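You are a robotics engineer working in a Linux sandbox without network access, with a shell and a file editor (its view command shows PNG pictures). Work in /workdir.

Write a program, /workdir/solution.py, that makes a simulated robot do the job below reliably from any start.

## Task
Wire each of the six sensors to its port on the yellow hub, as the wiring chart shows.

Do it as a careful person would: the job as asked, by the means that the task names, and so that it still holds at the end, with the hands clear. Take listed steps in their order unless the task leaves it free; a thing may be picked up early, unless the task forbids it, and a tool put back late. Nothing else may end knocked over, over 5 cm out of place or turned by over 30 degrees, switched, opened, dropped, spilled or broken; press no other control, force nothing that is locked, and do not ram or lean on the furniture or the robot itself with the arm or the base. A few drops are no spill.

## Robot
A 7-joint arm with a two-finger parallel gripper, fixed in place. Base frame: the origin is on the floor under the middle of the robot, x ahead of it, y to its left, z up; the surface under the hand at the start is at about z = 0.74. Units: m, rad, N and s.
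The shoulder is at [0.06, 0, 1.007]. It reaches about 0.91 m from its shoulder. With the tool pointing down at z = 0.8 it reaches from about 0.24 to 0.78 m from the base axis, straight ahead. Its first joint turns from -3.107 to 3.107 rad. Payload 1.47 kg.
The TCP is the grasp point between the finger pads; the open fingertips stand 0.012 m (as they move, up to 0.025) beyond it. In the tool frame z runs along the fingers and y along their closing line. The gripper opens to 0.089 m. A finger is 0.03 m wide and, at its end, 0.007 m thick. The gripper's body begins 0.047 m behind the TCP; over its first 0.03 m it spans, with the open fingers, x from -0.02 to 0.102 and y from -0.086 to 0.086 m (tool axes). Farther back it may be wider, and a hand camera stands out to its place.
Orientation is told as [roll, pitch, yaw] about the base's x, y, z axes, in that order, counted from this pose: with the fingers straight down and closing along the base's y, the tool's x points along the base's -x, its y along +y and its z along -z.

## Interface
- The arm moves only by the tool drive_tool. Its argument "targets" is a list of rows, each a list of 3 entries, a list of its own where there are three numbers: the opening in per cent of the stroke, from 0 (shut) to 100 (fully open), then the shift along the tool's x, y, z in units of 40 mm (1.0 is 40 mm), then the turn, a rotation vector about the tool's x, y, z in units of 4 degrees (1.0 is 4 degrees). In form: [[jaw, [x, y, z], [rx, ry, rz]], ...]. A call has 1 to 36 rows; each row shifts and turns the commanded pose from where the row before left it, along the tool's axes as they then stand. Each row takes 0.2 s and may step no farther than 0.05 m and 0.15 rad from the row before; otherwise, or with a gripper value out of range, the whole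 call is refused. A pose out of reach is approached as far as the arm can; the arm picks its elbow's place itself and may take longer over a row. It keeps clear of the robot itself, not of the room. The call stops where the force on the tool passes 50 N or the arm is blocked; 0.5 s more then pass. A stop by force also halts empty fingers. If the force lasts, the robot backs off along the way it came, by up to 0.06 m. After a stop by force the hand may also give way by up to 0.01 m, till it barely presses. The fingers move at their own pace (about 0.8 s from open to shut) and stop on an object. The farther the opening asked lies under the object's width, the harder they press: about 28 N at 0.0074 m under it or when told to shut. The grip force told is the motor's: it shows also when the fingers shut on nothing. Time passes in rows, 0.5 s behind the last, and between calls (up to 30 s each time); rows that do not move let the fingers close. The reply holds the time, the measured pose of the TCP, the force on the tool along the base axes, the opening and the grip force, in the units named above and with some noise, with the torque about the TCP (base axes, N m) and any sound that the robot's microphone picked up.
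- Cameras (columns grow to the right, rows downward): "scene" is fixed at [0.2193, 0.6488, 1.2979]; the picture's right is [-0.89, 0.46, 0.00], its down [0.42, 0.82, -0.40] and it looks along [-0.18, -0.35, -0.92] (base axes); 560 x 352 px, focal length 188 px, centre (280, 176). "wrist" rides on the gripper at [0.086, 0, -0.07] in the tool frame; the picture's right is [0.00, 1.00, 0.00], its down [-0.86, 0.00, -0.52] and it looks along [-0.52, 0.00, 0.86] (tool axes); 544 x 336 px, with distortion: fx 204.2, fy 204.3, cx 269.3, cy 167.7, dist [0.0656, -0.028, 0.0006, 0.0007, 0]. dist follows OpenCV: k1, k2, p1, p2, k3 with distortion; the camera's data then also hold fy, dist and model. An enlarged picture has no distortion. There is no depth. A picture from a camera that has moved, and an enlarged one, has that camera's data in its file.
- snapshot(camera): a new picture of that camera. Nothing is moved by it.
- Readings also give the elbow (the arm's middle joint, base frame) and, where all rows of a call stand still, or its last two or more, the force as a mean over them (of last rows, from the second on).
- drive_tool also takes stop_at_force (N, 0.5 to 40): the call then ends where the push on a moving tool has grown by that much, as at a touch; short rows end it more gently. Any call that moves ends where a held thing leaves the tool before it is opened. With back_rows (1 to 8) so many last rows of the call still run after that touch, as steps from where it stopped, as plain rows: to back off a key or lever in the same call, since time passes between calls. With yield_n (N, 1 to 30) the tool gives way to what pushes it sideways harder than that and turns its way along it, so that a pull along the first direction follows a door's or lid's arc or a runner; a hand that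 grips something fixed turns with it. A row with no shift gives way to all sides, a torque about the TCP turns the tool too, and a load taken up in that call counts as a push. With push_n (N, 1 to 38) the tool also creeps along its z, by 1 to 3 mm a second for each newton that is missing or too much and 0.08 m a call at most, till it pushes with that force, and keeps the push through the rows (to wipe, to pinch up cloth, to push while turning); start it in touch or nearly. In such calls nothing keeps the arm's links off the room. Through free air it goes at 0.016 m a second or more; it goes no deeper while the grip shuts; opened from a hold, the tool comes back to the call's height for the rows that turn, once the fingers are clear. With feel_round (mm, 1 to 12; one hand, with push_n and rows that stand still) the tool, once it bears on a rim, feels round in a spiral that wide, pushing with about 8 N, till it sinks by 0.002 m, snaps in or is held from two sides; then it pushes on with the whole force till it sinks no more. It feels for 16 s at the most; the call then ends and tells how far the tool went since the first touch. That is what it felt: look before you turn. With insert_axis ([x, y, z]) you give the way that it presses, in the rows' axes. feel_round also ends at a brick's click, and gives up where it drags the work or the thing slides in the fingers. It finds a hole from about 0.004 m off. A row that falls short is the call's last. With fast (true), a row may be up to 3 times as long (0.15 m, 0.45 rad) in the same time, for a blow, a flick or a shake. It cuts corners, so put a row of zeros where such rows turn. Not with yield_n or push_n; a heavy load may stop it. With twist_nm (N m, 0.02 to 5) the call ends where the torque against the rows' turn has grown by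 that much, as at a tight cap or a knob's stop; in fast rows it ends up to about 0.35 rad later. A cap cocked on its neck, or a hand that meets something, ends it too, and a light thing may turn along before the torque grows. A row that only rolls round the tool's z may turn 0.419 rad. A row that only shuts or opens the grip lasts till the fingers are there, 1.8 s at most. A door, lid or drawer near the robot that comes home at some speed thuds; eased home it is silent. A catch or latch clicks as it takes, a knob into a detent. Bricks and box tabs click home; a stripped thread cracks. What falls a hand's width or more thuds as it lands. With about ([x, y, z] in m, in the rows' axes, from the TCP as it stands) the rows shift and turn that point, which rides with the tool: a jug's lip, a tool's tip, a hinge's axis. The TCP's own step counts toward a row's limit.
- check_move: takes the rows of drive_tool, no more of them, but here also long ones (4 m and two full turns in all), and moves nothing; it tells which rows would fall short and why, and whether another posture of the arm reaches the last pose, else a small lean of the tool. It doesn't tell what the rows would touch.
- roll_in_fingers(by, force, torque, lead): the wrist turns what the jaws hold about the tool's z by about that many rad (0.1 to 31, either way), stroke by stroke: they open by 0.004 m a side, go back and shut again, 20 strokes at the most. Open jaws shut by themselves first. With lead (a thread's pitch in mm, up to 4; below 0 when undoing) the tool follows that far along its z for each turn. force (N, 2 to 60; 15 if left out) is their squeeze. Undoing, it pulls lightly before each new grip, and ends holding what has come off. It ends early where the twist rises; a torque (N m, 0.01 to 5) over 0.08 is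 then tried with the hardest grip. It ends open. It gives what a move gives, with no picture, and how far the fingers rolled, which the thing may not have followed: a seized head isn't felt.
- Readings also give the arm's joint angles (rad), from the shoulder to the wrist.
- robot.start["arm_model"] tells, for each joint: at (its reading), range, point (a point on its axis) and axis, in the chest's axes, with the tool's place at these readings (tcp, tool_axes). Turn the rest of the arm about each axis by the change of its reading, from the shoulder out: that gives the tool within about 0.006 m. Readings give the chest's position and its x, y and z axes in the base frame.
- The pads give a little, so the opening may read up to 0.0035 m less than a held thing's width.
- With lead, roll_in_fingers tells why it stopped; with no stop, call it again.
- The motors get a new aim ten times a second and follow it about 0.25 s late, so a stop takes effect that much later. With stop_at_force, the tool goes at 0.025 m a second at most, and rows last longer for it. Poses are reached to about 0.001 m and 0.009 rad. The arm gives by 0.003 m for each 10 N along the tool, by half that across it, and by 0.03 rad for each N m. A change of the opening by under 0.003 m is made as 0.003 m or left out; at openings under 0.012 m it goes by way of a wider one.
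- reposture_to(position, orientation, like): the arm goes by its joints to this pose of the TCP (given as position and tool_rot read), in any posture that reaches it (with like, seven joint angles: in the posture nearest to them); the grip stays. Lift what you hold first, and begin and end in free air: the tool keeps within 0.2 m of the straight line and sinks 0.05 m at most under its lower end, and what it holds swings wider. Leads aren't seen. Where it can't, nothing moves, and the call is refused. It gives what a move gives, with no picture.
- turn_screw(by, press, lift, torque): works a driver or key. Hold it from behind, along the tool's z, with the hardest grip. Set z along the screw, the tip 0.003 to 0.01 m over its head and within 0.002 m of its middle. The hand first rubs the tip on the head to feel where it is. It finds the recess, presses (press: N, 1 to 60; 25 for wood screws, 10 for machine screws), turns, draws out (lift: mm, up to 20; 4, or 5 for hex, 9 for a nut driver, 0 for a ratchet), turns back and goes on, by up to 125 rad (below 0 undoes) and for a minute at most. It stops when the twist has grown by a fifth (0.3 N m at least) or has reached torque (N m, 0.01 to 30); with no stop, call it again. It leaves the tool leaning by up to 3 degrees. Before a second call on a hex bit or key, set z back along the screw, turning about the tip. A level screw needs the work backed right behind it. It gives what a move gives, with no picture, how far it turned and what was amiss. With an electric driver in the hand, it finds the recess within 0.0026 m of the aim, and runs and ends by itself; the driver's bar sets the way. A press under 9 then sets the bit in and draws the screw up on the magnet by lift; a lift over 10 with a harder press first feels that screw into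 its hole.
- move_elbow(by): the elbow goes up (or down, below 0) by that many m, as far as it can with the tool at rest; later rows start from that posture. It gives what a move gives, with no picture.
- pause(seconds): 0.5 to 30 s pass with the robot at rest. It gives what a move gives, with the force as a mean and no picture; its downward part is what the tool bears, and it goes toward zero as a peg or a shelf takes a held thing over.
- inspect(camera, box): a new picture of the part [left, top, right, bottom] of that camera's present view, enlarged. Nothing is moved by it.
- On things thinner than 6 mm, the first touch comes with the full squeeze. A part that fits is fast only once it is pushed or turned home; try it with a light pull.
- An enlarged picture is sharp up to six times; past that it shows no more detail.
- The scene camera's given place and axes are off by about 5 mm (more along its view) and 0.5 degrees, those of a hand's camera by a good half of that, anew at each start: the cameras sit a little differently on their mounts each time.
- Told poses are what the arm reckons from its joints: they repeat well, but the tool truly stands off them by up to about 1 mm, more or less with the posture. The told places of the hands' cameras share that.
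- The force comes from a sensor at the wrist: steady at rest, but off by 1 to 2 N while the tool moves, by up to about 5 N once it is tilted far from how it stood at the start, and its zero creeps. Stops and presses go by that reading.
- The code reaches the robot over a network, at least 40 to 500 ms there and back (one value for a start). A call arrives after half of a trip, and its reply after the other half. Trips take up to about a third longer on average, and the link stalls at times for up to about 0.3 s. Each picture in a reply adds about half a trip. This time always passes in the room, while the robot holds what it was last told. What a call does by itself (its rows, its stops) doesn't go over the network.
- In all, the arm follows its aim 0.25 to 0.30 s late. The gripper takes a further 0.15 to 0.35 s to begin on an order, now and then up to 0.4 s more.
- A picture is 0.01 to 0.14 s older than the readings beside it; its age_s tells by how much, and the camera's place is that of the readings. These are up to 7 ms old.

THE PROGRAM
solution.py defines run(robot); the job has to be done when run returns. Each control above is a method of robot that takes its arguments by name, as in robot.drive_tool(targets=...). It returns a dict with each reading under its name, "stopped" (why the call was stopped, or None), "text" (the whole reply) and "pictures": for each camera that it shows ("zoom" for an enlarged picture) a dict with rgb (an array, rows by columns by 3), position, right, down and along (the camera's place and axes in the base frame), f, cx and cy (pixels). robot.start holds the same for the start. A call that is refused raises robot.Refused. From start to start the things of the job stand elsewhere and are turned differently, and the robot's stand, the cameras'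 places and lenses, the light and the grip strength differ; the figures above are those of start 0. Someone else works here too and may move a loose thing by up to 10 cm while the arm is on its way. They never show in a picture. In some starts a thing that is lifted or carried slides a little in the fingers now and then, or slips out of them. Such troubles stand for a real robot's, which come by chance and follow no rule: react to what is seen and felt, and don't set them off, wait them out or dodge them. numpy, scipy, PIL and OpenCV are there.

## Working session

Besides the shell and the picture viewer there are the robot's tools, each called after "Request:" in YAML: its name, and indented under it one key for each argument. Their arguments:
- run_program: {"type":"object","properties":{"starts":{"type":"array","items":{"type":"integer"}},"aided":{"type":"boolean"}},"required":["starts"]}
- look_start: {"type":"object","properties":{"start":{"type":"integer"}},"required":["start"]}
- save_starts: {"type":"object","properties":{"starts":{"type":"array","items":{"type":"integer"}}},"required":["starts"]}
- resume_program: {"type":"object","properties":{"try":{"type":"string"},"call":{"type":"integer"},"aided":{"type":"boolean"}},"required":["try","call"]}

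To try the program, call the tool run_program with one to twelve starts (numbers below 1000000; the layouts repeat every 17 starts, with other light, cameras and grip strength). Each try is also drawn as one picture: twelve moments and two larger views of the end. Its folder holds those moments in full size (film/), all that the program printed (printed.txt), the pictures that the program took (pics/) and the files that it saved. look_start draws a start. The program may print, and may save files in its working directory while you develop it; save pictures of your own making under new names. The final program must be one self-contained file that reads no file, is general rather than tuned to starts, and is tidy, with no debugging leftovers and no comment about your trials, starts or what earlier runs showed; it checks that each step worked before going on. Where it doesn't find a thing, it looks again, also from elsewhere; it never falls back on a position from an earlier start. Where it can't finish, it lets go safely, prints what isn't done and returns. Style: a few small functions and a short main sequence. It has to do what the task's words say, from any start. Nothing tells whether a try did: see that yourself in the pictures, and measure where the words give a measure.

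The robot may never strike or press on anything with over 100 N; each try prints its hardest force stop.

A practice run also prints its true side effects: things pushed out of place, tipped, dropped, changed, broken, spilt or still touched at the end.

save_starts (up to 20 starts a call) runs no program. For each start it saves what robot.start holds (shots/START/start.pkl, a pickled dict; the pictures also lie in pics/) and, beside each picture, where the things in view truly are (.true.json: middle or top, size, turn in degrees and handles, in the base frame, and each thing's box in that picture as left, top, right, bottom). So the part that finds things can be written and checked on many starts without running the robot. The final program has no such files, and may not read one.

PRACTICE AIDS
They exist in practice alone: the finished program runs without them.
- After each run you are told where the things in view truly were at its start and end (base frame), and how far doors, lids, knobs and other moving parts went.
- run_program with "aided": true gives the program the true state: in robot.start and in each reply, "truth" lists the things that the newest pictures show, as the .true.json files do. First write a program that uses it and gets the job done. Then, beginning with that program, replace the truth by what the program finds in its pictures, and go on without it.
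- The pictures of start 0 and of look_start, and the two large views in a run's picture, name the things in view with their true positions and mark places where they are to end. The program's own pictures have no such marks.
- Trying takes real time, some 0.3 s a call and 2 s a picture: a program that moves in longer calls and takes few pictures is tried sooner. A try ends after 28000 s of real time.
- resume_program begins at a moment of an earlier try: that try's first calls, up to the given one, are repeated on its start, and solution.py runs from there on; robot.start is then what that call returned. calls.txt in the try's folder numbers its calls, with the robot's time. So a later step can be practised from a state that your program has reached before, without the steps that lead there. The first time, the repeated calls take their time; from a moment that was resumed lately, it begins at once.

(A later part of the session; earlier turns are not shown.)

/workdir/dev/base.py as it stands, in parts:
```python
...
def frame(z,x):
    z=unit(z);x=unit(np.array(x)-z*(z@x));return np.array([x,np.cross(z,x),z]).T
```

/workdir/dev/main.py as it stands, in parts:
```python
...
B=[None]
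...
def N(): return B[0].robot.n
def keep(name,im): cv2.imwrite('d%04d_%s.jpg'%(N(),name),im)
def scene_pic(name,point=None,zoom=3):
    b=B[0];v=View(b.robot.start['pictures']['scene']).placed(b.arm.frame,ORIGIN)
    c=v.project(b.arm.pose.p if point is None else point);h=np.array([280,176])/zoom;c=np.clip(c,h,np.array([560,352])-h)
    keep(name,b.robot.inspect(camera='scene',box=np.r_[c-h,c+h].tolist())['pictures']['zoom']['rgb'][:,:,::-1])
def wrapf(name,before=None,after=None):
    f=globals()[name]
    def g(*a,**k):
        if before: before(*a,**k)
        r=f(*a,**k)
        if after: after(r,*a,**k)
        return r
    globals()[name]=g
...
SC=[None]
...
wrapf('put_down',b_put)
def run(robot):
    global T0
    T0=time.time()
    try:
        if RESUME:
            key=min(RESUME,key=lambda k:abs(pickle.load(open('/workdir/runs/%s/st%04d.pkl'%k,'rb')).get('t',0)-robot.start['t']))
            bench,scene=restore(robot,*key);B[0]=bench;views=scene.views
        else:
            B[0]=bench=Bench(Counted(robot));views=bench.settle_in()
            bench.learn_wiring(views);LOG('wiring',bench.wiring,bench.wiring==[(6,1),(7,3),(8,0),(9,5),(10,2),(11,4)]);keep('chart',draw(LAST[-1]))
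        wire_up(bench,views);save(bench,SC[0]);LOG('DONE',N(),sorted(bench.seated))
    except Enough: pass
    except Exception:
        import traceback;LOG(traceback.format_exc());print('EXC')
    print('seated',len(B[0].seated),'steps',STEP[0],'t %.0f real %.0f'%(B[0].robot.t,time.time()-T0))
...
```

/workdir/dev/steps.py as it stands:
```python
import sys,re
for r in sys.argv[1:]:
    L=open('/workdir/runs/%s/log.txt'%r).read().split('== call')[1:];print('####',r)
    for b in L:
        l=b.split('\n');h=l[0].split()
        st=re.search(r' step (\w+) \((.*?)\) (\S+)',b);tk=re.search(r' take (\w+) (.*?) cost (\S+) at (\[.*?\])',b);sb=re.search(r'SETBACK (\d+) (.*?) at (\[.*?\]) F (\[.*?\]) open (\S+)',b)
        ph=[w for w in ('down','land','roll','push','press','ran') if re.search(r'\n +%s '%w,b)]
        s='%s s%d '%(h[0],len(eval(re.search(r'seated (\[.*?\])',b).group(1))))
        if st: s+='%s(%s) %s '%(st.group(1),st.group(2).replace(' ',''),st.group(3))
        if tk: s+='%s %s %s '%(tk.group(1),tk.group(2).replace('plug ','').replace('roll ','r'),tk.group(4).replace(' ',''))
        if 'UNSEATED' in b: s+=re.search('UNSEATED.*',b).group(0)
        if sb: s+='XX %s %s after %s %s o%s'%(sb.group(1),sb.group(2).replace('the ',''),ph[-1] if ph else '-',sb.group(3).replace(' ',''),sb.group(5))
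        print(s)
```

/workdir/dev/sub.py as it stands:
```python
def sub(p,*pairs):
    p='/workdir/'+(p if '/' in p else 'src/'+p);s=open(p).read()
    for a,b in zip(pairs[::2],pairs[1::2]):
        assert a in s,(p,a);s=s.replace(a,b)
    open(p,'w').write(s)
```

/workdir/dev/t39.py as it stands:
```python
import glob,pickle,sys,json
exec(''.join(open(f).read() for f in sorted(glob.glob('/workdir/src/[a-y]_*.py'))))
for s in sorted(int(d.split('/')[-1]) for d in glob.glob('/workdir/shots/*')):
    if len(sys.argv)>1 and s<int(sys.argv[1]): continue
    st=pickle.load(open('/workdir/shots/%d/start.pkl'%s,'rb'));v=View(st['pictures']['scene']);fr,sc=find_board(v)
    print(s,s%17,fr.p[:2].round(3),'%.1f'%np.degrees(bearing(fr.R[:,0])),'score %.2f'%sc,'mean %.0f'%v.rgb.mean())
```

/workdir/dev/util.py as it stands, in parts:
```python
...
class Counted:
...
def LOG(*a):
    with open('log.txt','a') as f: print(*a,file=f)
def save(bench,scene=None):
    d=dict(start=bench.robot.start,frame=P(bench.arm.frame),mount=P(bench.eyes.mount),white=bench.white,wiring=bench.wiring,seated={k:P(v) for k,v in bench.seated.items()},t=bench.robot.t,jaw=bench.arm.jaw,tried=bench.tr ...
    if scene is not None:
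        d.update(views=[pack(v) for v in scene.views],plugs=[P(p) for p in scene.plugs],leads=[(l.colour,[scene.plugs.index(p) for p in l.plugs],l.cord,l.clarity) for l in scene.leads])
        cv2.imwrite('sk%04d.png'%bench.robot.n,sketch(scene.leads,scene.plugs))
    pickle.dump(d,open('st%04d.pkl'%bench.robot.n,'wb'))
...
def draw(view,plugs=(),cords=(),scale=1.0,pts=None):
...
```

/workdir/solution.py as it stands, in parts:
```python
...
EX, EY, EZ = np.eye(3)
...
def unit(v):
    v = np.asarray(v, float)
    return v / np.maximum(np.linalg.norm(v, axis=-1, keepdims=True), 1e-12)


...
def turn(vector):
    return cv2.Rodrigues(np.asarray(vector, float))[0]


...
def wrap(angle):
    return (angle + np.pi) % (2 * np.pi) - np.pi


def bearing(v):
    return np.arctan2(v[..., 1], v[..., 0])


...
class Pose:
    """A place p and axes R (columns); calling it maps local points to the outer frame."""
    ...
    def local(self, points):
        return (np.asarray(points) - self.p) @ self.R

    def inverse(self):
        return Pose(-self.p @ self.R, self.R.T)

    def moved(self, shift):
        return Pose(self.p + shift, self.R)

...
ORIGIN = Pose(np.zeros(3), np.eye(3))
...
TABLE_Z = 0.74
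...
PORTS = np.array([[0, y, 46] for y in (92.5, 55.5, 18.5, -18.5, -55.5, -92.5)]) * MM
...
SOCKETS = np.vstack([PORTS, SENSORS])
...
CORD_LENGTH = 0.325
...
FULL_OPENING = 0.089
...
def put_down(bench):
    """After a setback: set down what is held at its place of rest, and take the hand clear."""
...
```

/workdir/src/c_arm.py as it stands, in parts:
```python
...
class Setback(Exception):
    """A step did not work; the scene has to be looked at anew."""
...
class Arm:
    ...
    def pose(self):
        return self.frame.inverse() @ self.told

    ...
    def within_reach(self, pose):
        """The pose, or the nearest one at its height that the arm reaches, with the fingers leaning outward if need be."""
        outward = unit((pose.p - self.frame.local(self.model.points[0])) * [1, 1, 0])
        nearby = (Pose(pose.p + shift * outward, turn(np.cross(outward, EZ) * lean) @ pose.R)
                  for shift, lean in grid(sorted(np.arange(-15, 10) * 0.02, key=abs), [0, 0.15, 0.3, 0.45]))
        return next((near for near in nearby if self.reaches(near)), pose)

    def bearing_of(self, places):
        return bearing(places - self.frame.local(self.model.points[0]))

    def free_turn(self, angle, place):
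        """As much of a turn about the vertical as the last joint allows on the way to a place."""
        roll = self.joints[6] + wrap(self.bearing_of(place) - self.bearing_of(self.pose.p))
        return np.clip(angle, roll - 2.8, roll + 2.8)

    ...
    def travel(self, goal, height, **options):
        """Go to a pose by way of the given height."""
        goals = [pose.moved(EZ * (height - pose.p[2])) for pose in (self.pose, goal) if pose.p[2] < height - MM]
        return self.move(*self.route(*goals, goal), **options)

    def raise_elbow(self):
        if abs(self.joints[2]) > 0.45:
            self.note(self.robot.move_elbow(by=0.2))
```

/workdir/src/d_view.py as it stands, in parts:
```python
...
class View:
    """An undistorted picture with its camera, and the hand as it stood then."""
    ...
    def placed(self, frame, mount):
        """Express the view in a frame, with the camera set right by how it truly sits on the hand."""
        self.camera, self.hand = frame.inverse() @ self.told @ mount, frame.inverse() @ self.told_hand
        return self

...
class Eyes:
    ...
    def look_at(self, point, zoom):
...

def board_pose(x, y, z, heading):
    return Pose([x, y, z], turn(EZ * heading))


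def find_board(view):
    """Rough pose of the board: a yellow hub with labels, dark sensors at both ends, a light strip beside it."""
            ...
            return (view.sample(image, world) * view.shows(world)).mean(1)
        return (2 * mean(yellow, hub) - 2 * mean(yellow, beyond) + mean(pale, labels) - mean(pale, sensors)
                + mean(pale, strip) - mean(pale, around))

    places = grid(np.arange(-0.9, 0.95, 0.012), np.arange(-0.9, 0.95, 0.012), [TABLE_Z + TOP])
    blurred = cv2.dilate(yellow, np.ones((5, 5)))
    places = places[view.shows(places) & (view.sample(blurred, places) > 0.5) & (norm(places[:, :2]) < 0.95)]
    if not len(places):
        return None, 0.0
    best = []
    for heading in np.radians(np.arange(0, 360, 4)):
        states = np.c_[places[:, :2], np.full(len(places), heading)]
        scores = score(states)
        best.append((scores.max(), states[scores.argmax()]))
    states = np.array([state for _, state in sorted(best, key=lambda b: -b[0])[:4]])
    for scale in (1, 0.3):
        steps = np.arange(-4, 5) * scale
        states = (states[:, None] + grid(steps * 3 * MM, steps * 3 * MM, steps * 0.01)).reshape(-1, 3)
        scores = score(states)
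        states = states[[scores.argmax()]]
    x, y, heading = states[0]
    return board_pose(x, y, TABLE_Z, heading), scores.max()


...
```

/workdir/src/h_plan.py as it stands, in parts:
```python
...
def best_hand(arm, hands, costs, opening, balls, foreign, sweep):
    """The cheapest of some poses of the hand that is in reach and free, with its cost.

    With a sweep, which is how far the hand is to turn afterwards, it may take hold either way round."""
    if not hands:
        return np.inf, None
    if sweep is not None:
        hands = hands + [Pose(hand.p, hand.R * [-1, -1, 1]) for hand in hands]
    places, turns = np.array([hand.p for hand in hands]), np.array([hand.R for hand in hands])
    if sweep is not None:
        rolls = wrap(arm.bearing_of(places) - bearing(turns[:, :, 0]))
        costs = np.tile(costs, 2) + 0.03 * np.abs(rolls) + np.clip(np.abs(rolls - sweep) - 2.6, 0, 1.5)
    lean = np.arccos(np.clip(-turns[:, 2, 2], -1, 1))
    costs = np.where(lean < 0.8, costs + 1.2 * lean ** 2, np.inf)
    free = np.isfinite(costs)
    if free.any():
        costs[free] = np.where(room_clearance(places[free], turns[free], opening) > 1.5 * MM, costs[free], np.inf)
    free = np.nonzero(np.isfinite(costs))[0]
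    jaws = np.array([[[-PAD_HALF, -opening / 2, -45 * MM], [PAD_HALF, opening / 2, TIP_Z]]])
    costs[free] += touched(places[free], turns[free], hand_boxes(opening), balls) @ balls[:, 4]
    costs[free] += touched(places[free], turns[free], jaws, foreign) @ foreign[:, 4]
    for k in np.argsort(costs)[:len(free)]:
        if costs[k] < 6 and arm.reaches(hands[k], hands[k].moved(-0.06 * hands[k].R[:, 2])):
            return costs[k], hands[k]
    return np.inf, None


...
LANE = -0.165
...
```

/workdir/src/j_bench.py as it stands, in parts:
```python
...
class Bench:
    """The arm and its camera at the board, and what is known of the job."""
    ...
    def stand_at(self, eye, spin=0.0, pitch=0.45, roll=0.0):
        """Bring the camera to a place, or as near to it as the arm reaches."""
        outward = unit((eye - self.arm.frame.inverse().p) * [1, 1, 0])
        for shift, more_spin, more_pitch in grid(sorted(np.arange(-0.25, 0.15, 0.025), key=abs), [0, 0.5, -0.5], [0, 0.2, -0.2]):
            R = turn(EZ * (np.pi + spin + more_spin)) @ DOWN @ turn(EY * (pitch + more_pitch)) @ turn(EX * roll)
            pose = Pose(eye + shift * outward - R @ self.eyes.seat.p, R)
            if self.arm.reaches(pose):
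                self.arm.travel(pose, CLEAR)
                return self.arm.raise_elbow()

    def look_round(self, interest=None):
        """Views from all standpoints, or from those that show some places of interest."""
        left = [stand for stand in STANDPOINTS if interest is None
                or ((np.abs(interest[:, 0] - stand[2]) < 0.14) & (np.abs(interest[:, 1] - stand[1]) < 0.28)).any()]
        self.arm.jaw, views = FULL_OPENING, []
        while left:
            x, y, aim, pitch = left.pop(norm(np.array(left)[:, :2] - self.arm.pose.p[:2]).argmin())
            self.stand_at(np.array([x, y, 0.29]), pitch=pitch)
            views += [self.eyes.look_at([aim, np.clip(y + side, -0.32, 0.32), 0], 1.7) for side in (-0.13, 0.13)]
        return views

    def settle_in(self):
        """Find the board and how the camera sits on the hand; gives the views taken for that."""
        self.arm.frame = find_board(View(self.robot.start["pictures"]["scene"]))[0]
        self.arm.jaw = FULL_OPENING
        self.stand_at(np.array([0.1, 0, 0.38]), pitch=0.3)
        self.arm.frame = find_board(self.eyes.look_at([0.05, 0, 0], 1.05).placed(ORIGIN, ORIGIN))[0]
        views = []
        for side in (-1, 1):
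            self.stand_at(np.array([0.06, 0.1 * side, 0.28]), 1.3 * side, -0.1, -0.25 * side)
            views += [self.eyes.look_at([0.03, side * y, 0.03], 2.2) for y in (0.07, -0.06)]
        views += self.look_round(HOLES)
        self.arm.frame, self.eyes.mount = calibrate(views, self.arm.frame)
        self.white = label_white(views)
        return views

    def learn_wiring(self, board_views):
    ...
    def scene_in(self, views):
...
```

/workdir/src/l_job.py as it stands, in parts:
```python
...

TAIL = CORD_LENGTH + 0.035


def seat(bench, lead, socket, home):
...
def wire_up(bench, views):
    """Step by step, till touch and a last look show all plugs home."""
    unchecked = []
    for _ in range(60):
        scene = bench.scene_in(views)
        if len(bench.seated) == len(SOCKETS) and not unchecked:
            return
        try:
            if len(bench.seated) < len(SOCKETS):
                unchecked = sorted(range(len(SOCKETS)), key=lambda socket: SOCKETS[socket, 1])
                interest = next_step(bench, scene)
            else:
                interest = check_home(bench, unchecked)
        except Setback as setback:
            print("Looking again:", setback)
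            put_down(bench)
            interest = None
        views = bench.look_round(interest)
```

```bash
cd /workdir; cat > /tmp/e3.py <<'E'
exec(open('/workdir/dev/sub.py').read())
sub('d_view.py','''        return None, 0.0
''','''        raise Setback("the hub is not seen")
''','''    x, y, heading = states[0]
    return board_pose(x, y, TABLE_Z, heading), scores.max()
''','''    if scores.max() < 1.5:
        raise Setback("the board is not seen")
    x, y, heading = states[0]
    return Pose([x, y, TABLE_Z], turn(EZ * heading))
''','''def board_pose(x, y, z, heading):
    return Pose([x, y, z], turn(EZ * heading))


''','')
sub('j_bench.py','''    def settle_in(self):
        """Find the board and how the camera sits on the hand; gives the views taken for that."""
        self.arm.frame = find_board(View(self.robot.start["pictures"]["scene"]))[0]
        self.arm.jaw = FULL_OPENING
        self.stand_at(np.array([0.1, 0, 0.38]), pitch=0.3)
        self.arm.frame = find_board(self.eyes.look_at([0.05, 0, 0], 1.05).placed(ORIGIN, ORIGIN))[0]
        views = []
        for side in (-1, 1):
            self.stand_at(np.array([0.06, 0.1 * side, 0.28]), 1.3 * side, -0.1, -0.25 * side)
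''','''    def settle_in(self, aside):
        """Find the board and how the camera sits on the hand; gives the views taken for that, from so far aside."""
        self.arm.frame = find_board(View(self.robot.snapshot(camera="scene")["pictures"]["scene"]))
        self.arm.jaw = FULL_OPENING
        self.stand_at(np.array([0.1, aside, 0.38]), pitch=0.3)
        self.arm.frame = find_board(self.eyes.look_at([0.05, 0, 0], 1.05).placed(ORIGIN, ORIGIN))
        views = []
        for side in (-1, 1):
            self.stand_at(np.array([0.06, aside + 0.1 * side, 0.28]), 1.3 * side, -0.1, -0.25 * side)
''')
sub('c_arm.py','''    def raise_elbow(self):''','''    def withdraw(self):
        """Take the hand up and toward the robot."""
        here = self.pose
        self.travel(self.within_reach(here.moved(0.15 * EZ - 0.05 * self.outward(here.p))), here.p[2] + 0.05)

    def raise_elbow(self):''','''        outward = unit((pose.p - self.frame.local(self.model.points[0])) * [1, 1, 0])
''','''        outward = self.outward(pose.p)
''','''    def bearing_of(self, places):
        return bearing(places - self.frame.local(self.model.points[0]))
''','''    def outward(self, places):
        """The level direction from the shoulder to some places."""
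        return unit((places - self.frame.local(self.model.points[0])) * [1, 1, 0])
''','wrap(self.bearing_of(place) - self.bearing_of(self.pose.p))','wrap(bearing(self.outward(place)) - bearing(self.outward(self.pose.p)))')
sub('h_plan.py','arm.bearing_of(places)','bearing(arm.outward(places))')
sub('j_bench.py','outward = unit((eye - self.arm.frame.inverse().p) * [1, 1, 0])','outward = self.arm.outward(eye)')
sub('l_job.py','''    """Step by step, till touch and a last look show all plugs home."""
    unchecked = []
    for _ in range(60):
        scene = bench.scene_in(views)
        if len(bench.seated) == len(SOCKETS) and not unchecked:
            return
''','''    """Step by step, till touch and a last look show all plugs home."""
    unchecked = []
    for _ in range(MOST_STEPS):
        scene = bench.scene_in(views)
        if len(bench.seated) == len(SOCKETS) and not unchecked:
            return
''','''        views = bench.look_round(interest)
''','''        views = bench.look_round(interest)
    raise Setback("the leads have been tried often enough")
''','TAIL = CORD_LENGTH + 0.035\n','TAIL = CORD_LENGTH + 0.035\nMOST_STEPS = 120\n')
open('/workdir/src/m_run.py','w').write('''

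# ---------------------------------------------------------------- the job

def get_ready(bench):
    """Find the board and read the chart, looking again from elsewhere if need be; gives views of the whole bench."""
    for aside in (0.0, 0.05, -0.05):
        try:
            views = bench.settle_in(aside)
            bench.learn_wiring(views)
            return views + bench.look_round(np.array([[LANE, y, 0] for y in (-0.3, 0.3)]))
        except Setback as setback:
            print("Looking again:", setback)
            bench.arm.withdraw()
    raise Setback("the board or the chart could not be made out")


def report(bench):
    for sensor, port in bench.wiring:
        if not {sensor, port} <= set(bench.seated):
            print(f"Not done: sensor {sensor - len(PORTS) + 1} from the left is not wired to port {port + 1}.")


def run(robot):
    bench = Bench(robot)
    try:
        wire_up(bench, get_ready(bench))
        print("All six sensors are wired.")
    except (Setback, robot.Refused) as trouble:
        print("The job is not done:", trouble)
        put_down(bench)
        report(bench)
    bench.arm.withdraw()
''')
sub('m_run.py','''            return views + bench.look_round(np.array([[LANE, y, 0] for y in (-0.3, 0.3)]))
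''','''            return views
''','; gives views of the whole bench."""','; gives the views of the board."""')
sub('dev/main.py','''def run(robot):
    global T0''','''_run=run;_init=Bench.__init__
def init(s,r): _init(s,r);B[0]=s
Bench.__init__=init
_lw=Bench.learn_wiring
def lw(bench,views): _lw(bench,views);LOG('wiring',bench.wiring,bench.wiring==[(6,1),(7,3),(8,0),(9,5),(10,2),(11,4)]);keep('chart',draw(LAST[-1]))
Bench.learn_wiring=lw
def a_wire(r,bench,v): save(bench,SC[0]);LOG('DONE',N(),sorted(bench.seated));scene_pic('done',np.zeros(3),2)
wrapf('wire_up',None,a_wire)
wrapf('push_home',lambda arm,s:LOG(' home',N(),s))
_print=print
def print(*a,**k):
    if k or not str(a[0]).startswith('Looking'): _print(*a,**k)
    elif not B[0].wiring: LOG(*a)
def run(robot):
    global T0''','''views=scene.views
        else:
            B[0]=bench=Bench(Counted(robot));views=bench.settle_in()
            bench.learn_wiring(views);LOG('wiring',bench.wiring,bench.wiring==[(6,1),(7,3),(8,0),(9,5),(10,2),(11,4)]);keep('chart',draw(LAST[-1]))
        wire_up(bench,views);save(bench,SC[0]);LOG('DONE',N(),sorted(bench.seated))
''','''wire_up(bench,scene.views)
        else: _run(Counted(robot))
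''')
E
python3 /tmp/e3.py; grep -n "find_board\|bearing_of" src/*.py dev/main.py dev/util.py; sed -i 's/fr,sc=find_board(v)/fr=find_board(v);sc=0/' dev/t39.py; echo 'STEPS=48;PICS=1;RESUME=[]' > dev/cfg.py; dev/build.sh dev/util.py dev/main.py; python3 dev/t24.py 027_start19,434 027_start21,490 2>&1 | tail -5; python3 -m pyflakes solution.py 2>/dev/null | head; du -sh runs; df -h /workdir | tail -1
```

```text
src/d_view.py:87:def find_board(view):
src/j_bench.py:46:        self.arm.frame = find_board(View(self.robot.snapshot(camera="scene")["pictures"]["scene"]))
src/j_bench.py:49:        self.arm.frame = find_board(self.eyes.look_at([0.05, 0, 0], 1.05).placed(ORIGIN, ORIGIN))
2290 solution.py
027_start19 434 [3, 7] lay_plug purple () 0.33 grasp 0.01 None w14 open 26 d12 6.7 slope 0.00 low 0.5 hook 1.9 roll 1.60 0.4s
027_start21 490 [2, 3, 7, 10] lay_out green () 4.40 grasp 3.03 12  9.5s
5.5G	runs
/dev/vda        252G  7.1G   75G   9% /
```

Request:
run_program:
  starts: [23,24,25,26,27,28]

```text
start 23: the program ran to its end; ended at 4016 s after 2930 calls; force stops 0; side effects: none; picture: runs/030_start23/film.png
truly, at the start (base frame, m): yellow sensor lead middle [0.632, -0.183, 0.766]; orange sensor plug middle [0.663, -0.15, 0.748], turned 31.0 degrees; orange sensor plug middle [0.619, -0.079, 0.746], turned -135.0 degrees; white sensor lead middle [0.632, -0.307, 0.766]; orange sensor plug middle [0.717, -0.213, 0.747], turned 32.0 degrees; orange sensor plug middle [0.533, -0.306, 0.748], turned 136.0 degrees; black sensor lead middle [0.502, -0.322, 0.803]; orange sensor plug middle [0.583, -0.251, 0.749], turned -30.0 degrees; orange sensor plug middle [0.449, -0.391, 0.749], turned 132.0 degrees; green sensor lead middle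 [0.379, -0.49, 0.772]; orange sensor plug middle [0.458, -0.528, 0.747], turned 129.0 degrees; orange sensor plug middle [0.401, -0.579, 0.747], turned -60.0 degrees; red sensor lead middle [0.246, -0.67, 0.766]; orange sensor plug middle [0.221, -0.72, 0.746], turned -113.0 degrees; orange sensor plug middle [0.268, -0.577, 0.75], turned -58.0 degrees; purple sensor lead middle [0.3, -0.557, 0.772]
truly, at the end (base frame, m): yellow sensor lead middle [0.415, -0.292, 0.804]; orange sensor plug middle [0.536, -0.235, 0.799], turned 68.0 degrees; orange sensor plug middle [0.373, -0.396, 0.798], turned 29.0 degrees; white sensor lead middle [0.458, -0.209, 0.808]; orange sensor plug middle [0.426, -0.344, 0.799], turned 20.0 degrees; orange sensor plug middle [0.576, -0.193, 0.799], turned 76.0 degrees; black sensor lead middle [0.277, -0.455, 0.832]; orange sensor plug middle [0.274, -0.494, 0.798], turned 46.0 degrees; orange sensor plug middle [0.317, -0.458, 0.799], turned 120.0 degrees; green sensor lead middle [0.286, -0.419, 0.798]; orange sensor plug middle [0.235, -0.535, 0.798], turned 20.0 degrees; orange sensor plug middle [0.397, -0.372, 0.798], turned 55.0 degrees; red sensor lead middle [0.417, -0.218, 0.784]; orange sensor plug middle [0.395, -0.176, 0.746], turned 98.0 degrees; orange sensor plug middle [0.452, -0.317, 0.798], turned 26.0 degrees; purple sensor lead middle [0.227, -0.495, 0.807]
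seated 11 steps 49 t 4016 real 4487

start 24: the program ran to its end; ended at 4745 s after 3091 calls; force stops 0; side effects: none; picture: runs/030_start24/film.png
truly, at the start (base frame, m): yellow sensor lead middle [0.722, 0.165, 0.748]; orange sensor plug middle [0.675, 0.311, 0.747], turned 95.0 degrees; orange sensor plug middle [0.657, 0.047, 0.761], turned -74.0 degrees; white sensor lead middle [0.688, 0.283, 0.782]; orange sensor plug middle [0.627, 0.342, 0.746], turned 11.0 degrees; black sensor lead middle [0.653, 0.03, 0.778]; orange sensor plug middle [0.65, -0.069, 0.752], turned -93.0 degrees; orange sensor plug middle [0.647, 0.013, 0.748], turned 8.0 degrees; green sensor lead middle [0.823, -0.051, 0.759]; orange sensor plug middle [0.757, -0.049, 0.747], turned 9.0 degrees; orange sensor plug middle [0.747, -0.104, 0.746], turned 57.0 degrees; red sensor lead middle [0.671, -0.265, 0.765]; orange sensor plug middle [0.644, -0.179, 0.75], turned 176.0 degrees; orange sensor plug middle [0.611, -0.345, 0.748], turned -82.0 degrees; purple sensor lead middle [0.696, -0.324, 0.755]; orange sensor plug middle [0.648, -0.263, 0.748], turned 4.0 degrees
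truly, at the end (base frame, m): yellow sensor lead middle [0.56, 0.08, 0.846]; orange sensor plug middle [0.595, 0.153, 0.799], turned 103.0 degrees; orange sensor plug middle [0.594, 0.095, 0.798], turned 60.0 degrees; white sensor lead middle [0.556, -0.111, 0.802]; orange sensor plug middle [0.594, -0.212, 0.798], turned 60.0 degrees; orange sensor plug middle [0.596, 0.015, 0.799], turned 123.0 degrees; black sensor lead middle [0.52, -0.112, 0.81]; orange sensor plug middle [0.593, -0.094, 0.798], turned 103.0 degrees; orange sensor plug middle [0.594, -0.152, 0.798], turned 64.0 degrees; green sensor lead middle [0.61, 0.063, 0.821]; orange sensor plug middle [0.595, -0.014, 0.798], turned 47.0 degrees; orange sensor plug middle [0.695, 0.036, 0.753], turned 18.0 degrees; red sensor lead middle [0.565, 0.142, 0.823]; orange sensor plug middle [0.598, 0.268, 0.798], turned 159.0 degrees; orange sensor plug middle [0.594, 0.058, 0.799], turned 59.0 degrees; purple sensor lead middle [0.523, -0.165, 0.794]
seated 4 steps 49 t 4744 real 5246

start 25: the program ran to its end; ended at 5921 s after 2980 calls; force stops 0; side effects: none; picture: runs/030_start25/film.png
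truly, at the start (base frame, m): yellow sensor lead middle [0.596, 0.361, 0.747]; orange sensor plug middle [0.6, 0.501, 0.747], turned -171.0 degrees; orange sensor plug middle [0.6, 0.217, 0.749], turned 177.0 degrees; white sensor lead middle [0.677, 0.227, 0.755]; orange sensor plug middle [0.595, 0.104, 0.759], turned -132.0 degrees; orange sensor plug middle [0.723, 0.353, 0.746], turned 0.0 degrees; black sensor lead middle [0.759, 0.158, 0.753]; orange sensor plug middle [0.706, 0.202, 0.747], turned -165.0 degrees; orange sensor plug middle [0.699, 0.116, 0.749], turned -114.0 degrees; green sensor lead middle [0.718, 0.071, 0.761]; orange sensor plug middle [0.706, 0.154, 0.746], turned 4.0 degrees; orange sensor plug middle [0.67, -0.032, 0.747], turned -164.0 degrees; red sensor lead middle [0.638, -0.084, 0.762]; orange sensor plug middle [0.632, 0.026, 0.765], turned -90.0 degrees; orange sensor plug middle [0.598, -0.188, 0.748], turned -40.0 degrees; purple sensor lead middle [0.65, -0.134, 0.762]
truly, at the end (base frame, m): yellow sensor lead middle [0.488, 0.253, 0.786]; orange sensor plug middle [0.543, 0.131, 0.798], turned 91.0 degrees; orange sensor plug middle [0.544, 0.364, 0.798], turned 100.0 degrees; white sensor lead middle [0.473, 0.295, 0.829]; orange sensor plug middle [0.544, 0.305, 0.798], turned 91.0 degrees; orange sensor plug middle [0.545, 0.247, 0.799], turned 51.0 degrees; black sensor lead middle [0.498, 0.04, 0.824]; orange sensor plug middle [0.546, 0.163, 0.8], turned 146.0 degrees; green sensor lead middle [0.541, -0.062, 0.814]; orange sensor plug middle [0.549, 0.088, 0.8], turned 176.0 degrees; red sensor lead middle [0.48, 0.308, 0.8]; orange sensor plug middle [0.544, 0.204, 0.799], turned 105.0 degrees; orange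 sensor plug middle [0.544, 0.422, 0.798], turned 118.0 degrees; purple sensor lead middle [0.714, -0.023, 0.753]; orange sensor plug middle [0.682, -0.011, 0.751], turned 94.0 degrees; orange sensor plug middle [0.698, -0.06, 0.751], turned -168.0 degrees
seated 10 steps 49 t 5920 real 5599

start 26: the program ran to its end; ended at 2616 s after 1670 calls; force stops 0; side effects: none; picture: runs/030_start26/film.png
truly, at the start (base frame, m): yellow sensor lead middle [0.643, 0.398, 0.751]; orange sensor plug middle [0.583, 0.377, 0.757], turned 3.0 degrees; orange sensor plug middle [0.569, 0.423, 0.746], turned -15.0 degrees; white sensor lead middle [0.753, 0.131, 0.752]; orange sensor plug middle [0.715, 0.183, 0.747], turned -82.0 degrees; orange sensor plug middle [0.698, 0.122, 0.749], turned -136.0 degrees; black sensor lead middle [0.661, 0.045, 0.759]; orange sensor plug middle [0.632, 0.127, 0.765], turned -90.0 degrees; orange sensor plug middle [0.594, -0.007, 0.749], turned 6.0 degrees; green sensor lead middle [0.63, 0.033, 0.762]; orange sensor plug middle [0.581, 0.163, 0.764], turned 161.0 degrees; orange sensor plug middle [0.59, -0.086, 0.763], turned -69.0 degrees; red sensor lead middle [0.681, -0.19, 0.774]; orange sensor plug middle [0.593, -0.141, 0.751], turned 179.0 degrees; orange sensor plug middle [0.675, -0.251, 0.748], turned 150.0 degrees; purple sensor lead middle [0.679, -0.234, 0.752]
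truly, at the end (base frame, m): yellow sensor lead middle [0.476, -0.062, 0.82]; orange sensor plug middle [0.543, -0.043, 0.798], turned 91.0 degrees; orange sensor plug middle [0.543, -0.105, 0.798], turned 90.0 degrees; white sensor lead middle [0.544, 0.202, 0.808]; orange sensor plug middle [0.545, 0.146, 0.798], turned 48.0 degrees; orange sensor plug middle [0.543, 0.204, 0.798], turned 92.0 degrees; black sensor lead middle [0.483, 0.15, 0.797]; orange sensor plug middle [0.544, 0.035, 0.798], turned 54.0 degrees; orange sensor plug middle [0.544, 0.262, 0.798], turned 112.0 degrees; green sensor lead middle [0.49, -0.029, 0.779]; orange sensor plug middle [0.545, -0.161, 0.798], turned 47.0 degrees; orange sensor plug middle [0.543, 0.07, 0.798], turned 72.0 degrees; red sensor lead middle [0.485, -0.115, 0.798]; orange sensor plug middle [0.544, -0.222, 0.798], turned 65.0 degrees; orange sensor plug middle [0.545, -0.01, 0.798], turned 133.0 degrees; purple sensor lead middle [0.478, 0.193, 0.809]
All six sensors are wired.
seated 12 steps 23 t 2616 real 3075

start 27: the program ran to its end; ended at 2893 s after 1903 calls; force stops 0; side effects: none; picture: runs/030_start27/film.png
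truly, at the start (base frame, m): yellow sensor lead middle [0.631, -0.293, 0.756]; orange sensor plug middle [0.734, -0.227, 0.747], turned 14.0 degrees; orange sensor plug middle [0.587, -0.255, 0.749], turned 141.0 degrees; white sensor lead middle [0.649, -0.298, 0.757]; orange sensor plug middle [0.632, -0.216, 0.761], turned -14.0 degrees; orange sensor plug middle [0.569, -0.324, 0.765], turned -136.0 degrees; black sensor lead middle [0.623, -0.235, 0.762]; orange sensor plug middle [0.517, -0.323, 0.75], turned -51.0 degrees; orange sensor plug middle [0.715, -0.157, 0.746], turned 6.0 degrees; green sensor lead middle [0.477, -0.365, 0.804]; orange sensor plug middle [0.409, -0.444, 0.751], turned 152.0 degrees; orange sensor plug middle [0.481, -0.356, 0.755], turned -165.0 degrees; red sensor lead middle [0.399, -0.516, 0.764]; orange sensor plug middle [0.318, -0.515, 0.748], turned 98.0 degrees; orange sensor plug middle [0.358, -0.537, 0.765], turned -135.0 degrees; purple sensor lead middle [0.245, -0.745, 0.747]
truly, at the end (base frame, m): yellow sensor lead middle [0.306, -0.454, 0.803]; orange sensor plug middle [0.352, -0.418, 0.798], turned 78.0 degrees; orange sensor plug middle [0.314, -0.456, 0.8], turned -12.0 degrees; white sensor lead middle [0.309, -0.428, 0.811]; orange sensor plug middle [0.227, -0.542, 0.798], turned 22.0 degrees; orange sensor plug middle [0.384, -0.386, 0.798], turned 8.0 degrees; black sensor lead middle [0.483, -0.182, 0.81]; orange sensor plug middle [0.486, -0.283, 0.798], turned 36.0 degrees; orange sensor plug middle [0.532, -0.238, 0.798], turned 13.0 degrees; green sensor lead middle [0.486, -0.233, 0.81]; orange sensor plug middle [0.457, -0.316, 0.798], turned 103.0 degrees; orange sensor plug middle [0.612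, -0.157, 0.798], turned 72.0 degrees; red sensor lead middle [0.446, -0.247, 0.785]; orange sensor plug middle [0.569, -0.2, 0.798], turned 72.0 degrees; orange sensor plug middle [0.408, -0.36, 0.798], turned 24.0 degrees; purple sensor lead middle [0.325, -0.363, 0.785]
All six sensors are wired.
seated 12 steps 27 t 2893 real 3347

start 28: the program ran to its end; ended at 2289 s after 1495 calls; force stops 0; side effects: none; picture: runs/030_start28/film.png
truly, at the start (base frame, m): yellow sensor lead middle [0.667, 0.388, 0.745]; orange sensor plug middle [0.567, 0.415, 0.748], turned 99.0 degrees; orange sensor plug middle [0.61, 0.368, 0.749], turned -78.0 degrees; white sensor lead middle [0.667, 0.226, 0.75]; orange sensor plug middle [0.59, 0.21, 0.764], turned -61.0 degrees; orange sensor plug middle [0.641, 0.31, 0.747], turned 93.0 degrees; black sensor lead middle [0.568, 0.057, 0.79]; orange sensor plug middle [0.599, 0.168, 0.749], turned -6.0 degrees; orange sensor plug middle [0.593, -0.089, 0.749], turned 161.0 degrees; green sensor lead middle [0.764, -0.088, 0.757]; orange sensor plug middle [0.708, -0.048, 0.747], turned -170.0 degrees; orange sensor plug middle [0.707, -0.13, 0.749], turned -97.0 degrees; red sensor lead middle [0.617, -0.048, 0.77]; orange sensor plug middle [0.595, 0.096, 0.757], turned 47.0 degrees; orange sensor plug middle [0.596, -0.161, 0.759], turned -113.0 degrees; purple sensor lead middle [0.658, -0.314, 0.751]
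truly, at the end (base frame, m): yellow sensor lead middle [0.479, -0.146, 0.787]; orange sensor plug middle [0.546, -0.15, 0.798], turned 42.0 degrees; orange sensor plug middle [0.545, -0.097, 0.798], turned 134.0 degrees; white sensor lead middle [0.492, -0.165, 0.798]; orange sensor plug middle [0.543, -0.057, 0.798], turned 100.0 degrees; orange sensor plug middle [0.544, -0.272, 0.798], turned 63.0 degrees; black sensor lead middle [0.501, 0.161, 0.82]; orange sensor plug middle [0.543, 0.154, 0.798], turned 95.0 degrees; orange sensor plug middle [0.543, 0.093, 0.798], turned 81.0 degrees; green sensor lead middle [0.473, 0.166, 0.8]; orange sensor plug middle [0.544, 0.059, 0.798], turned 52.0 degrees; orange sensor plug middle [0.544, 0.271, 0.798], turned 119.0 degrees; red sensor lead middle [0.488, -0.101, 0.784]; orange sensor plug middle [0.544, -0.212, 0.798], turned 60.0 degrees; orange sensor plug middle [0.544, 0.016, 0.798], turned 111.0 degrees; purple sensor lead middle [0.487, 0.107, 0.784]
All six sensors are wired.
seated 12 steps 20 t 2289 real 2768
```

```bash
cd /workdir; sort -k2 -n /tmp/load.txt | tail -2; sort -k5 -n /tmp/load.txt | tail -1; sed -n '5p;20p;40p' /tmp/load.txt; python3 dev/steps.py 030_start23 030_start24 030_start25 | cut -c1-150
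```

```text
09:59:50 1.07 0.67 0.53 1287
09:23:49 1.40 0.59 0.27 1080
09:54:50 0.66 0.48 0.46 1316
09:25:49 0.87 0.59 0.30 1136
09:40:49 0.48 0.47 0.40 1273
10:00:50 0.86 0.67 0.54 1298
#### 030_start23
42 s0 plug_in(3,7) -1.6 yellow w8 r1.59 [35,345,28] XX 47 fingers met something after - [36,348,38] o22.3
107 s0 plug_in(3,7) -1.3 yellow w8 r1.66 [-42,366,24] 
164 s1 plug_in(7,3) 0.7 yellow w8 r1.57 [-162,134,30] 
248 s2 plug_in(2,10) -0.8 green w8 r1.67 [124,-136,26] 
305 s3 bring_over(10,2) 4.1 green cord 30 [-74,-74,152] 
347 s3 plug_in(10,2) 0.6 green w8 r-1.75 [-113,70,25] 
430 s4 plug_in(1,6) 1.8 white w8 r1.72 [118,337,26] 
484 s5 plug_in(6,1) 0.3 white w8 r1.64 [-133,186,26] 
563 s6 lay_out() 3.8 black cord 50 [25,187,85] XX 567 cord is not where it was after - [25,187,144] o16.1
617 s6 plug_in(4,11) 3.7 purple w8 r1.29 [26,-317,31] XX 622 fingers met something after - [28,-318,36] o22.1
679 s6 plug_in(4,11) 3.2 purple w8 r1.73 [27,-320,28] XX 684 fingers met something after - [27,-320,35] o22.1
740 s6 lay_plug() 3.4 purple w14 r1.62 [58,-323,26] 
806 s6 plug_in(4,11) 2.7 purple w8 r1.78 [141,252,34] XX 812 fingers did not close on thing after - [142,252,35] o0.0
864 s6 lay_plug() 3.6 purple w14 r1.79 [123,270,24] 
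933 s6 plug_in(4,11) 3.6 purple w8 r1.65 [145,253,32] 
983 s7 straighten(11,4) 3.5 purple w8 r1.43 [-114,-284,28] 
1020 s7 plug_in(11,4) 1.3 purple w8 r1.64 [-150,-299,25] XX 1032 cord caught after roll [43,-28,79] o7.9
1095 s7 straighten(11,4) 1.8 purple w14 r1.62 [-132,-315,26] 
1135 s7 plug_in(11,4) 2.6 purple w8 r1.51 [-156,-303,31] 
1218 s8 lay_plug() 7.1 red w8 r1.69 [133,-360,27] 
1287 s8 pull_aside() 2.2 yellow cord 22 [-61,48,73] 
1349 s8 plug_in(0,8) 5.3 red w8 r1.60 [121,102,31] 
1405 s9 bring_over(8,0) 3.4 red cord 40 [-72,111,67] XX 1412 cord caught after down [-85,119,90] o4.8
1470 s9 lay_out() 6.2 black cord 18 [37,88,78] 
1536 s9 bring_over(8,0) 3.3 red cord 38 [-55,107,89] XX 1545 cord caught after land [-128,208,60] o3.1
1603 s9 bring_over(8,0) 3.2 red cord 52 [-109,201,64] XX 1609 fingers did not close on thing after - [-109,201,64] o0.0
1668 s9 bring_over(8,0) 4.2 red cord 52 [-109,203,62] XX 1674 fingers did not close on thing after - [-109,202,61] o0.0
1731 s9 bring_over(8,0) 4.8 red cord 28 [-112,175,68] XX 1740 cord caught after land [-93,175,63] o3.1
1800 s9 bring_over(8,0) 4.4 red cord 44 [-59,196,171] XX 1804 cord is not where it was after - [-60,196,230] o15.6
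1859 s9 bring_over(8,0) 5.8 red cord 44 [-61,200,177] XX 1863 cord is not where it was after - [-62,201,236] o15.6
1923 s9 lay_plug() 6.8 black w14 r-1.14 [144,172,23] 
1989 s9 lay_plug() 7.0 black w14 r-1.76 [123,-183,26] 
2056 s9 plug_in(5,9) 6.2 black w8 r-0.34 [122,260,31] 
2111 s10 bring_over(9,5) 3.3 black cord 42 [-59,-217,84] 
2144 s10 straighten(9,5) 1.6 black w14 r1.83 [-181,-243,27] 
2184 s10 plug_in(9,5) 1.5 black w8 r1.25 [-131,-328,37] XX 2199 plug has turned in fingers after push [-28,-152,114] o7.9
2256 s10 bring_over(9,5) 5.5 black cord 40 [-123,-199,111] 
2293 s10 straighten(9,5) 3.7 black w8 r1.38 [-141,-243,24] XX 2300 fingers did not close on thing after - [-141,-245,30] o13.7
2361 s10 bring_over(9,5) 5.6 black cord 54 [-150,-236,52] 
2400 s10 straighten(9,5) 4.5 black w8 r1.45 [-174,-255,27] 
2439 s10 plug_in(9,5) 0.9 black w8 r1.17 [-156,-305,29] XX 2453 plug did not turn after roll [29,-156,109] o2.9
2523 s10 straighten(9,5) 2.3 black w14 r-2.05 [-168,-314,26] 
2563 s10 plug_in(9,5) 1.3 black w8 r-1.64 [-143,-365,37] XX 2578 plug is not well in hand after push [-36,-133,116] o7.9
2641 s10 straighten(9,5) 2.5 black w14 r0.08 [-146,-310,25] XX 2652 cord caught after down [-133,-290,62] o13.9
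2712 s10 straighten(8,0) 4.7 red w8 r1.53 [-38,183,86] XX 2718 fingers did not close on thing after - [-37,183,87] o0.0
2776 s10 bring_over(9,5) 5.6 black cord 44 [-72,-292,107] 
2815 s10 plug_in(9,5) 2.3 black w8 r1.40 [-167,-233,28] 
2895 s11 bring_over(8,0) 4.7 red cord 52 [-53,203,99] 
2930 s11 
#### 030_start24
40 s0 plug_in(3,7) 0.1 red w8 r1.70 [-1,-334,31] XX 45 fingers met something after - [2,-335,37] o22.5
100 s0 plug_in(3,7) 1.4 green w8 r1.62 [171,-32,25] 
156 s1 plug_in(7,3) 0.6 green w8 r-1.63 [-112,91,32] 
237 s2 plug_in(2,10) 1.6 white w8 r1.70 [41,360,25] 
297 s3 straighten(10,2) 1.8 white w14 r1.65 [-115,-160,27] 
342 s3 bring_over(10,2) 2.5 white cord 56 [-130,-176,25] 
387 s3 plug_in(10,2) 0.5 white w8 r-1.50 [-201,-192,32] 
468 s4 plug_in(1,6) 2.1 red w8 r1.68 [0,-335,31] 
523 s5 straighten(6,1) 2.0 red w8 r1.54 [-115,269,34] XX 529 fingers did not close on thing after - [-114,269,36] o0.0
586 s5 straighten(6,1) 3.1 red w14 r1.62 [-146,251,26] 
625 s5 plug_in(6,1) 1.5 red w8 r1.83 [-178,304,32] XX 639 cord caught after roll [43,266,68] o8.0
700 s5 straighten(6,1) 2.0 red w14 r1.66 [-199,290,25] 
740 s5 plug_in(6,1) 1.1 red w8 r1.52 [-147,317,30] 
823 s6 plug_in(4,11) 1.9 purple w8 r1.45 [64,-379,25] 
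876 s7 bring_over(11,4) 2.5 purple cord 52 [-113,-207,41] 
911 s7 straighten(11,4) 2.5 purple w8 r1.70 [-149,-223,27] 
953 s7 plug_in(11,4) 0.7 purple w8 r1.50 [-154,-311,26] 
1034 s8 plug_in(0,8) 7.1 yellow w8 r-0.06 [75,52,51] 
1082 s9 plug_in(8,0) 0.4 yellow w8 r-1.69 [-203,281,24] 
1158 s10 plug_in(5,9) 9.8 black w8 r1.37 [-34,124,75] XX 1167 cord caught after down [-42,154,241] o8.0
1221 s10 lay_out() 8.8 black cord 44 [39,126,58] 
1285 s10 lay_out() 7.9 black cord 12 [127,230,45] 
1345 s10 lay_plug() 7.2 black w8 r1.70 [123,291,27] 
1409 s10 lay_plug() 7.0 black w14 r1.70 [121,279,24] 
1475 s10 lay_out() 8.2 black cord 12 [169,207,36] 
1536 s10 lay_out() 8.4 black cord 52 [155,256,45] 
1596 s10 lay_out() 8.7 black cord 12 [81,115,54] UNSEATED {0}XX 1604 cord caught after down [91,195,269] o3.2
1658 s9 plug_in(5,9) 6.3 black w8 r1.68 [118,248,39] 
1711 s10 straighten(9,5) 1.5 black w14 r-1.71 [-129,-261,25] 
1750 s10 plug_in(9,5) 0.8 black w8 r1.63 [-176,-317,24] 
1830 s11 bring_over(0,8) 3.4 yellow cord 32 [107,71,87] 
1873 s11 plug_in(0,8) inf XX 1873 nothing is seen that can be taken after - [-46,-110,190] o88.8
1927 s11 None() inf XX 1927 nothing is seen that can be taken after - [-140,2,211] o88.8
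1982 s11 None() inf XX 1982 nothing is seen that can be taken after - [133,-369,191] o88.8
2036 s11 straighten(0,8) 1.8 yellow w14 r1.62 [23,108,74] 
2080 s11 plug_in(0,8) 0.7 yellow w8 r1.68 [-180,-112,33] 
2373 s0 plug_in(0,8) 21.1 yellow w14 r-0.00 [0,155,85] XX 2382 cord caught after down [-15,108,440] o13.7
2441 s0 plug_in(0,8) 21.2 
2507 s1 bring_over(8,0) 2.8 yellow cord 50 [0,183,73] 
2542 s1 plug_in(8,0) 1.0 yellow w8 r1.47 [-160,290,29] 
2619 s2 plug_in(1,6) 17.7 red w14 r-0.00 [-1,273,85] XX 2628 cord caught after down [-14,102,413] o13.7
2686 s2 plug_in(1,6) 17.9 
2751 s3 bring_over(6,1) 2.5 red cord 52 [-69,293,84] 
2784 s3 straighten(6,1) 2.4 red w14 r-2.22 [-179,258,30] 
2820 s3 plug_in(6,1) 1.6 red w8 r1.47 [-142,317,37] 
2896 s4 plug_in(3,7) 2.1 green w14 r0.00 [1,215,85] XX 2905 cord caught after down [-13,34,418] o14.1
2959 s4 plug_in(3,7) 6.0 XX 2972 plug did not click in after - [-3,-17,169] o0.0
3024 s4 plug_in(3,7) 11.5 XX 3037 plug did not click in after - [-2,-17,172] o0.0
3091 s4 
#### 030_start25
43 s0 plug_in(3,7) 2.8 yellow w8 r1.59 [54,367,31] 
101 s1 plug_in(7,3) 0.7 yellow w8 r1.53 [-178,221,29] 
184 s2 lay_plug() 3.2 white w14 r2.07 [162,202,31] 
249 s2 plug_in(2,10) 3.5 white w8 r1.50 [137,243,39] XX 259 thing slipped out after down [100,-66,470] o0.0
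311 s2 plug_in(2,10) 3.4 black w8 r1.61 [167,70,27] 
374 s3 straighten(10,2) 2.6 black w8 r1.55 [-112,-150,27] 
418 s3 plug_in(10,2) 0.4 black w8 r1.53 [-188,-197,27] XX 432 plug did not turn after roll [27,-190,107] o0.0
487 s3 bring_over(10,2) 3.0 black cord 46 [18,-193,106] XX 491 cord is not where it was after - [17,-193,167] o16.1
546 s3 bring_over(10,2) 3.3 black cord 42 [15,-172,133] XX 552 fingers did not close on thing after - [16,-172,133] o0.0
607 s3 bring_over(10,2) 4.2 black cord 30 [14,-116,134] 
649 s3 straighten(10,2) 2.8 black w14 r1.56 [19,-117,70] 
689 s3 plug_in(10,2) 0.7 black w8 r1.53 [-150,-226,28] 
771 s4 plug_in(1,6) 3.4 red w14 r0.00 [76,-125,52] 
824 s5 straighten(6,1) 4.2 red w8 r1.60 [-136,297,35] 
867 s5 bring_over(6,1) 2.6 red cord 52 [-159,-140,37] 
902 s5 plug_in(6,1) 0.3 red w8 r1.47 [-214,213,28] 
986 s6 plug_in(4,11) 0.1 purple w8 r1.40 [-183,134,31] XX 1006 plug is not well in hand after push [-29,-64,106] o8.0
1062 s6 lay_plug() 3.8 purple w14 r1.65 [117,61,27] 
1128 s6 plug_in(4,11) 3.7 green w8 r1.56 [132,-163,26] 
1180 s7 bring_over(11,4) 2.8 green cord 46 [-64,-176,76] 
1213 s7 plug_in(11,4) 0.4 green w8 r-1.66 [-203,-185,27] 
1292 s8 lay_plug() 7.5 white w14 r0.39 [117,-38,27] 
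1360 s8 lay_plug() 7.4 white w14 r-1.79 [143,96,30] 
1427 s8 plug_in(0,8) 7.1 white w8 r-1.58 [172,-26,34] XX 1448 plug is not well in hand after push [-22,95,115] o7.7
1504 s8 lay_plug() 6.6 white w14 r1.83 [133,-52,25] 
1570 s8 lay_plug() 7.1 purple w14 r1.57 [162,148,27] 
1640 s8 lay_out() 7.7 white cord 12 [125,-80,39] 
1706 s8 plug_in(0,8) 6.4 white w8 r-1.04 [137,73,36] XX 1728 plug has turned in fingers after push [-25,94,115] o8.0
1784 s8 plug_in(0,8) 7.4 white w8 r-1.55 [137,13,33] 
1837 s9 straighten(8,0) 2.1 white w8 r-1.37 [-127,337,33] XX 1846 fingers did not close on thing after - [-128,337,30] o11.9
1906 s9 straighten(8,0) 2.9 white w14 r-0.83 [-129,294,26] 
1941 s9 straighten(8,0) 2.0 white w14 r-1.23 [-140,351,27] 
1976 s9 plug_in(8,0) 1.1 white w8 r-1.66 [-163,338,26] 
2054 s10 lay_out() 7.6 purple cord 12 [177,239,49] 
2116 s10 lay_plug() 7.5 purple w14 r1.66 [202,-72,23] 
2180 s10 lay_plug() 8.0 purple w14 r-1.84 [122,261,29] 
2248 s10 pull_aside() 0.8 green cord 6 [0,-105,81] 
2308 s10 pull_aside() 1.7 green cord 52 [4,-137,79] 
2367 s10 pull_aside() 2.4 green cord 4 [-1,-95,88] 
2425 s10 pull_aside() 2.9 green cord 18 [-4,-162,80] 
2489 s10 pull_aside() 3.4 green cord 54 [4,-132,85] 
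2549 s10 lay_plug() 7.8 purple w14 r1.69 [148,-161,24] 
2613 s10 pull_aside() 4.1 green cord 4 [-1,-95,87] 
2670 s10 pull_aside() 4.7 green cord 24 [-10,-184,94] 
2732 s10 lay_plug() 8.0 purple w14 r-1.78 [120,218,25] 
2796 s10 pull_aside() 4.9 green cord 18 [-1,-163,86] 
2854 s10 pull_aside() 5.3 green cord 54 [4,-129,83] 
2917 s10 pull_aside() 6.0 green cord 4 [-1,-95,84] 
2980 s10 
```

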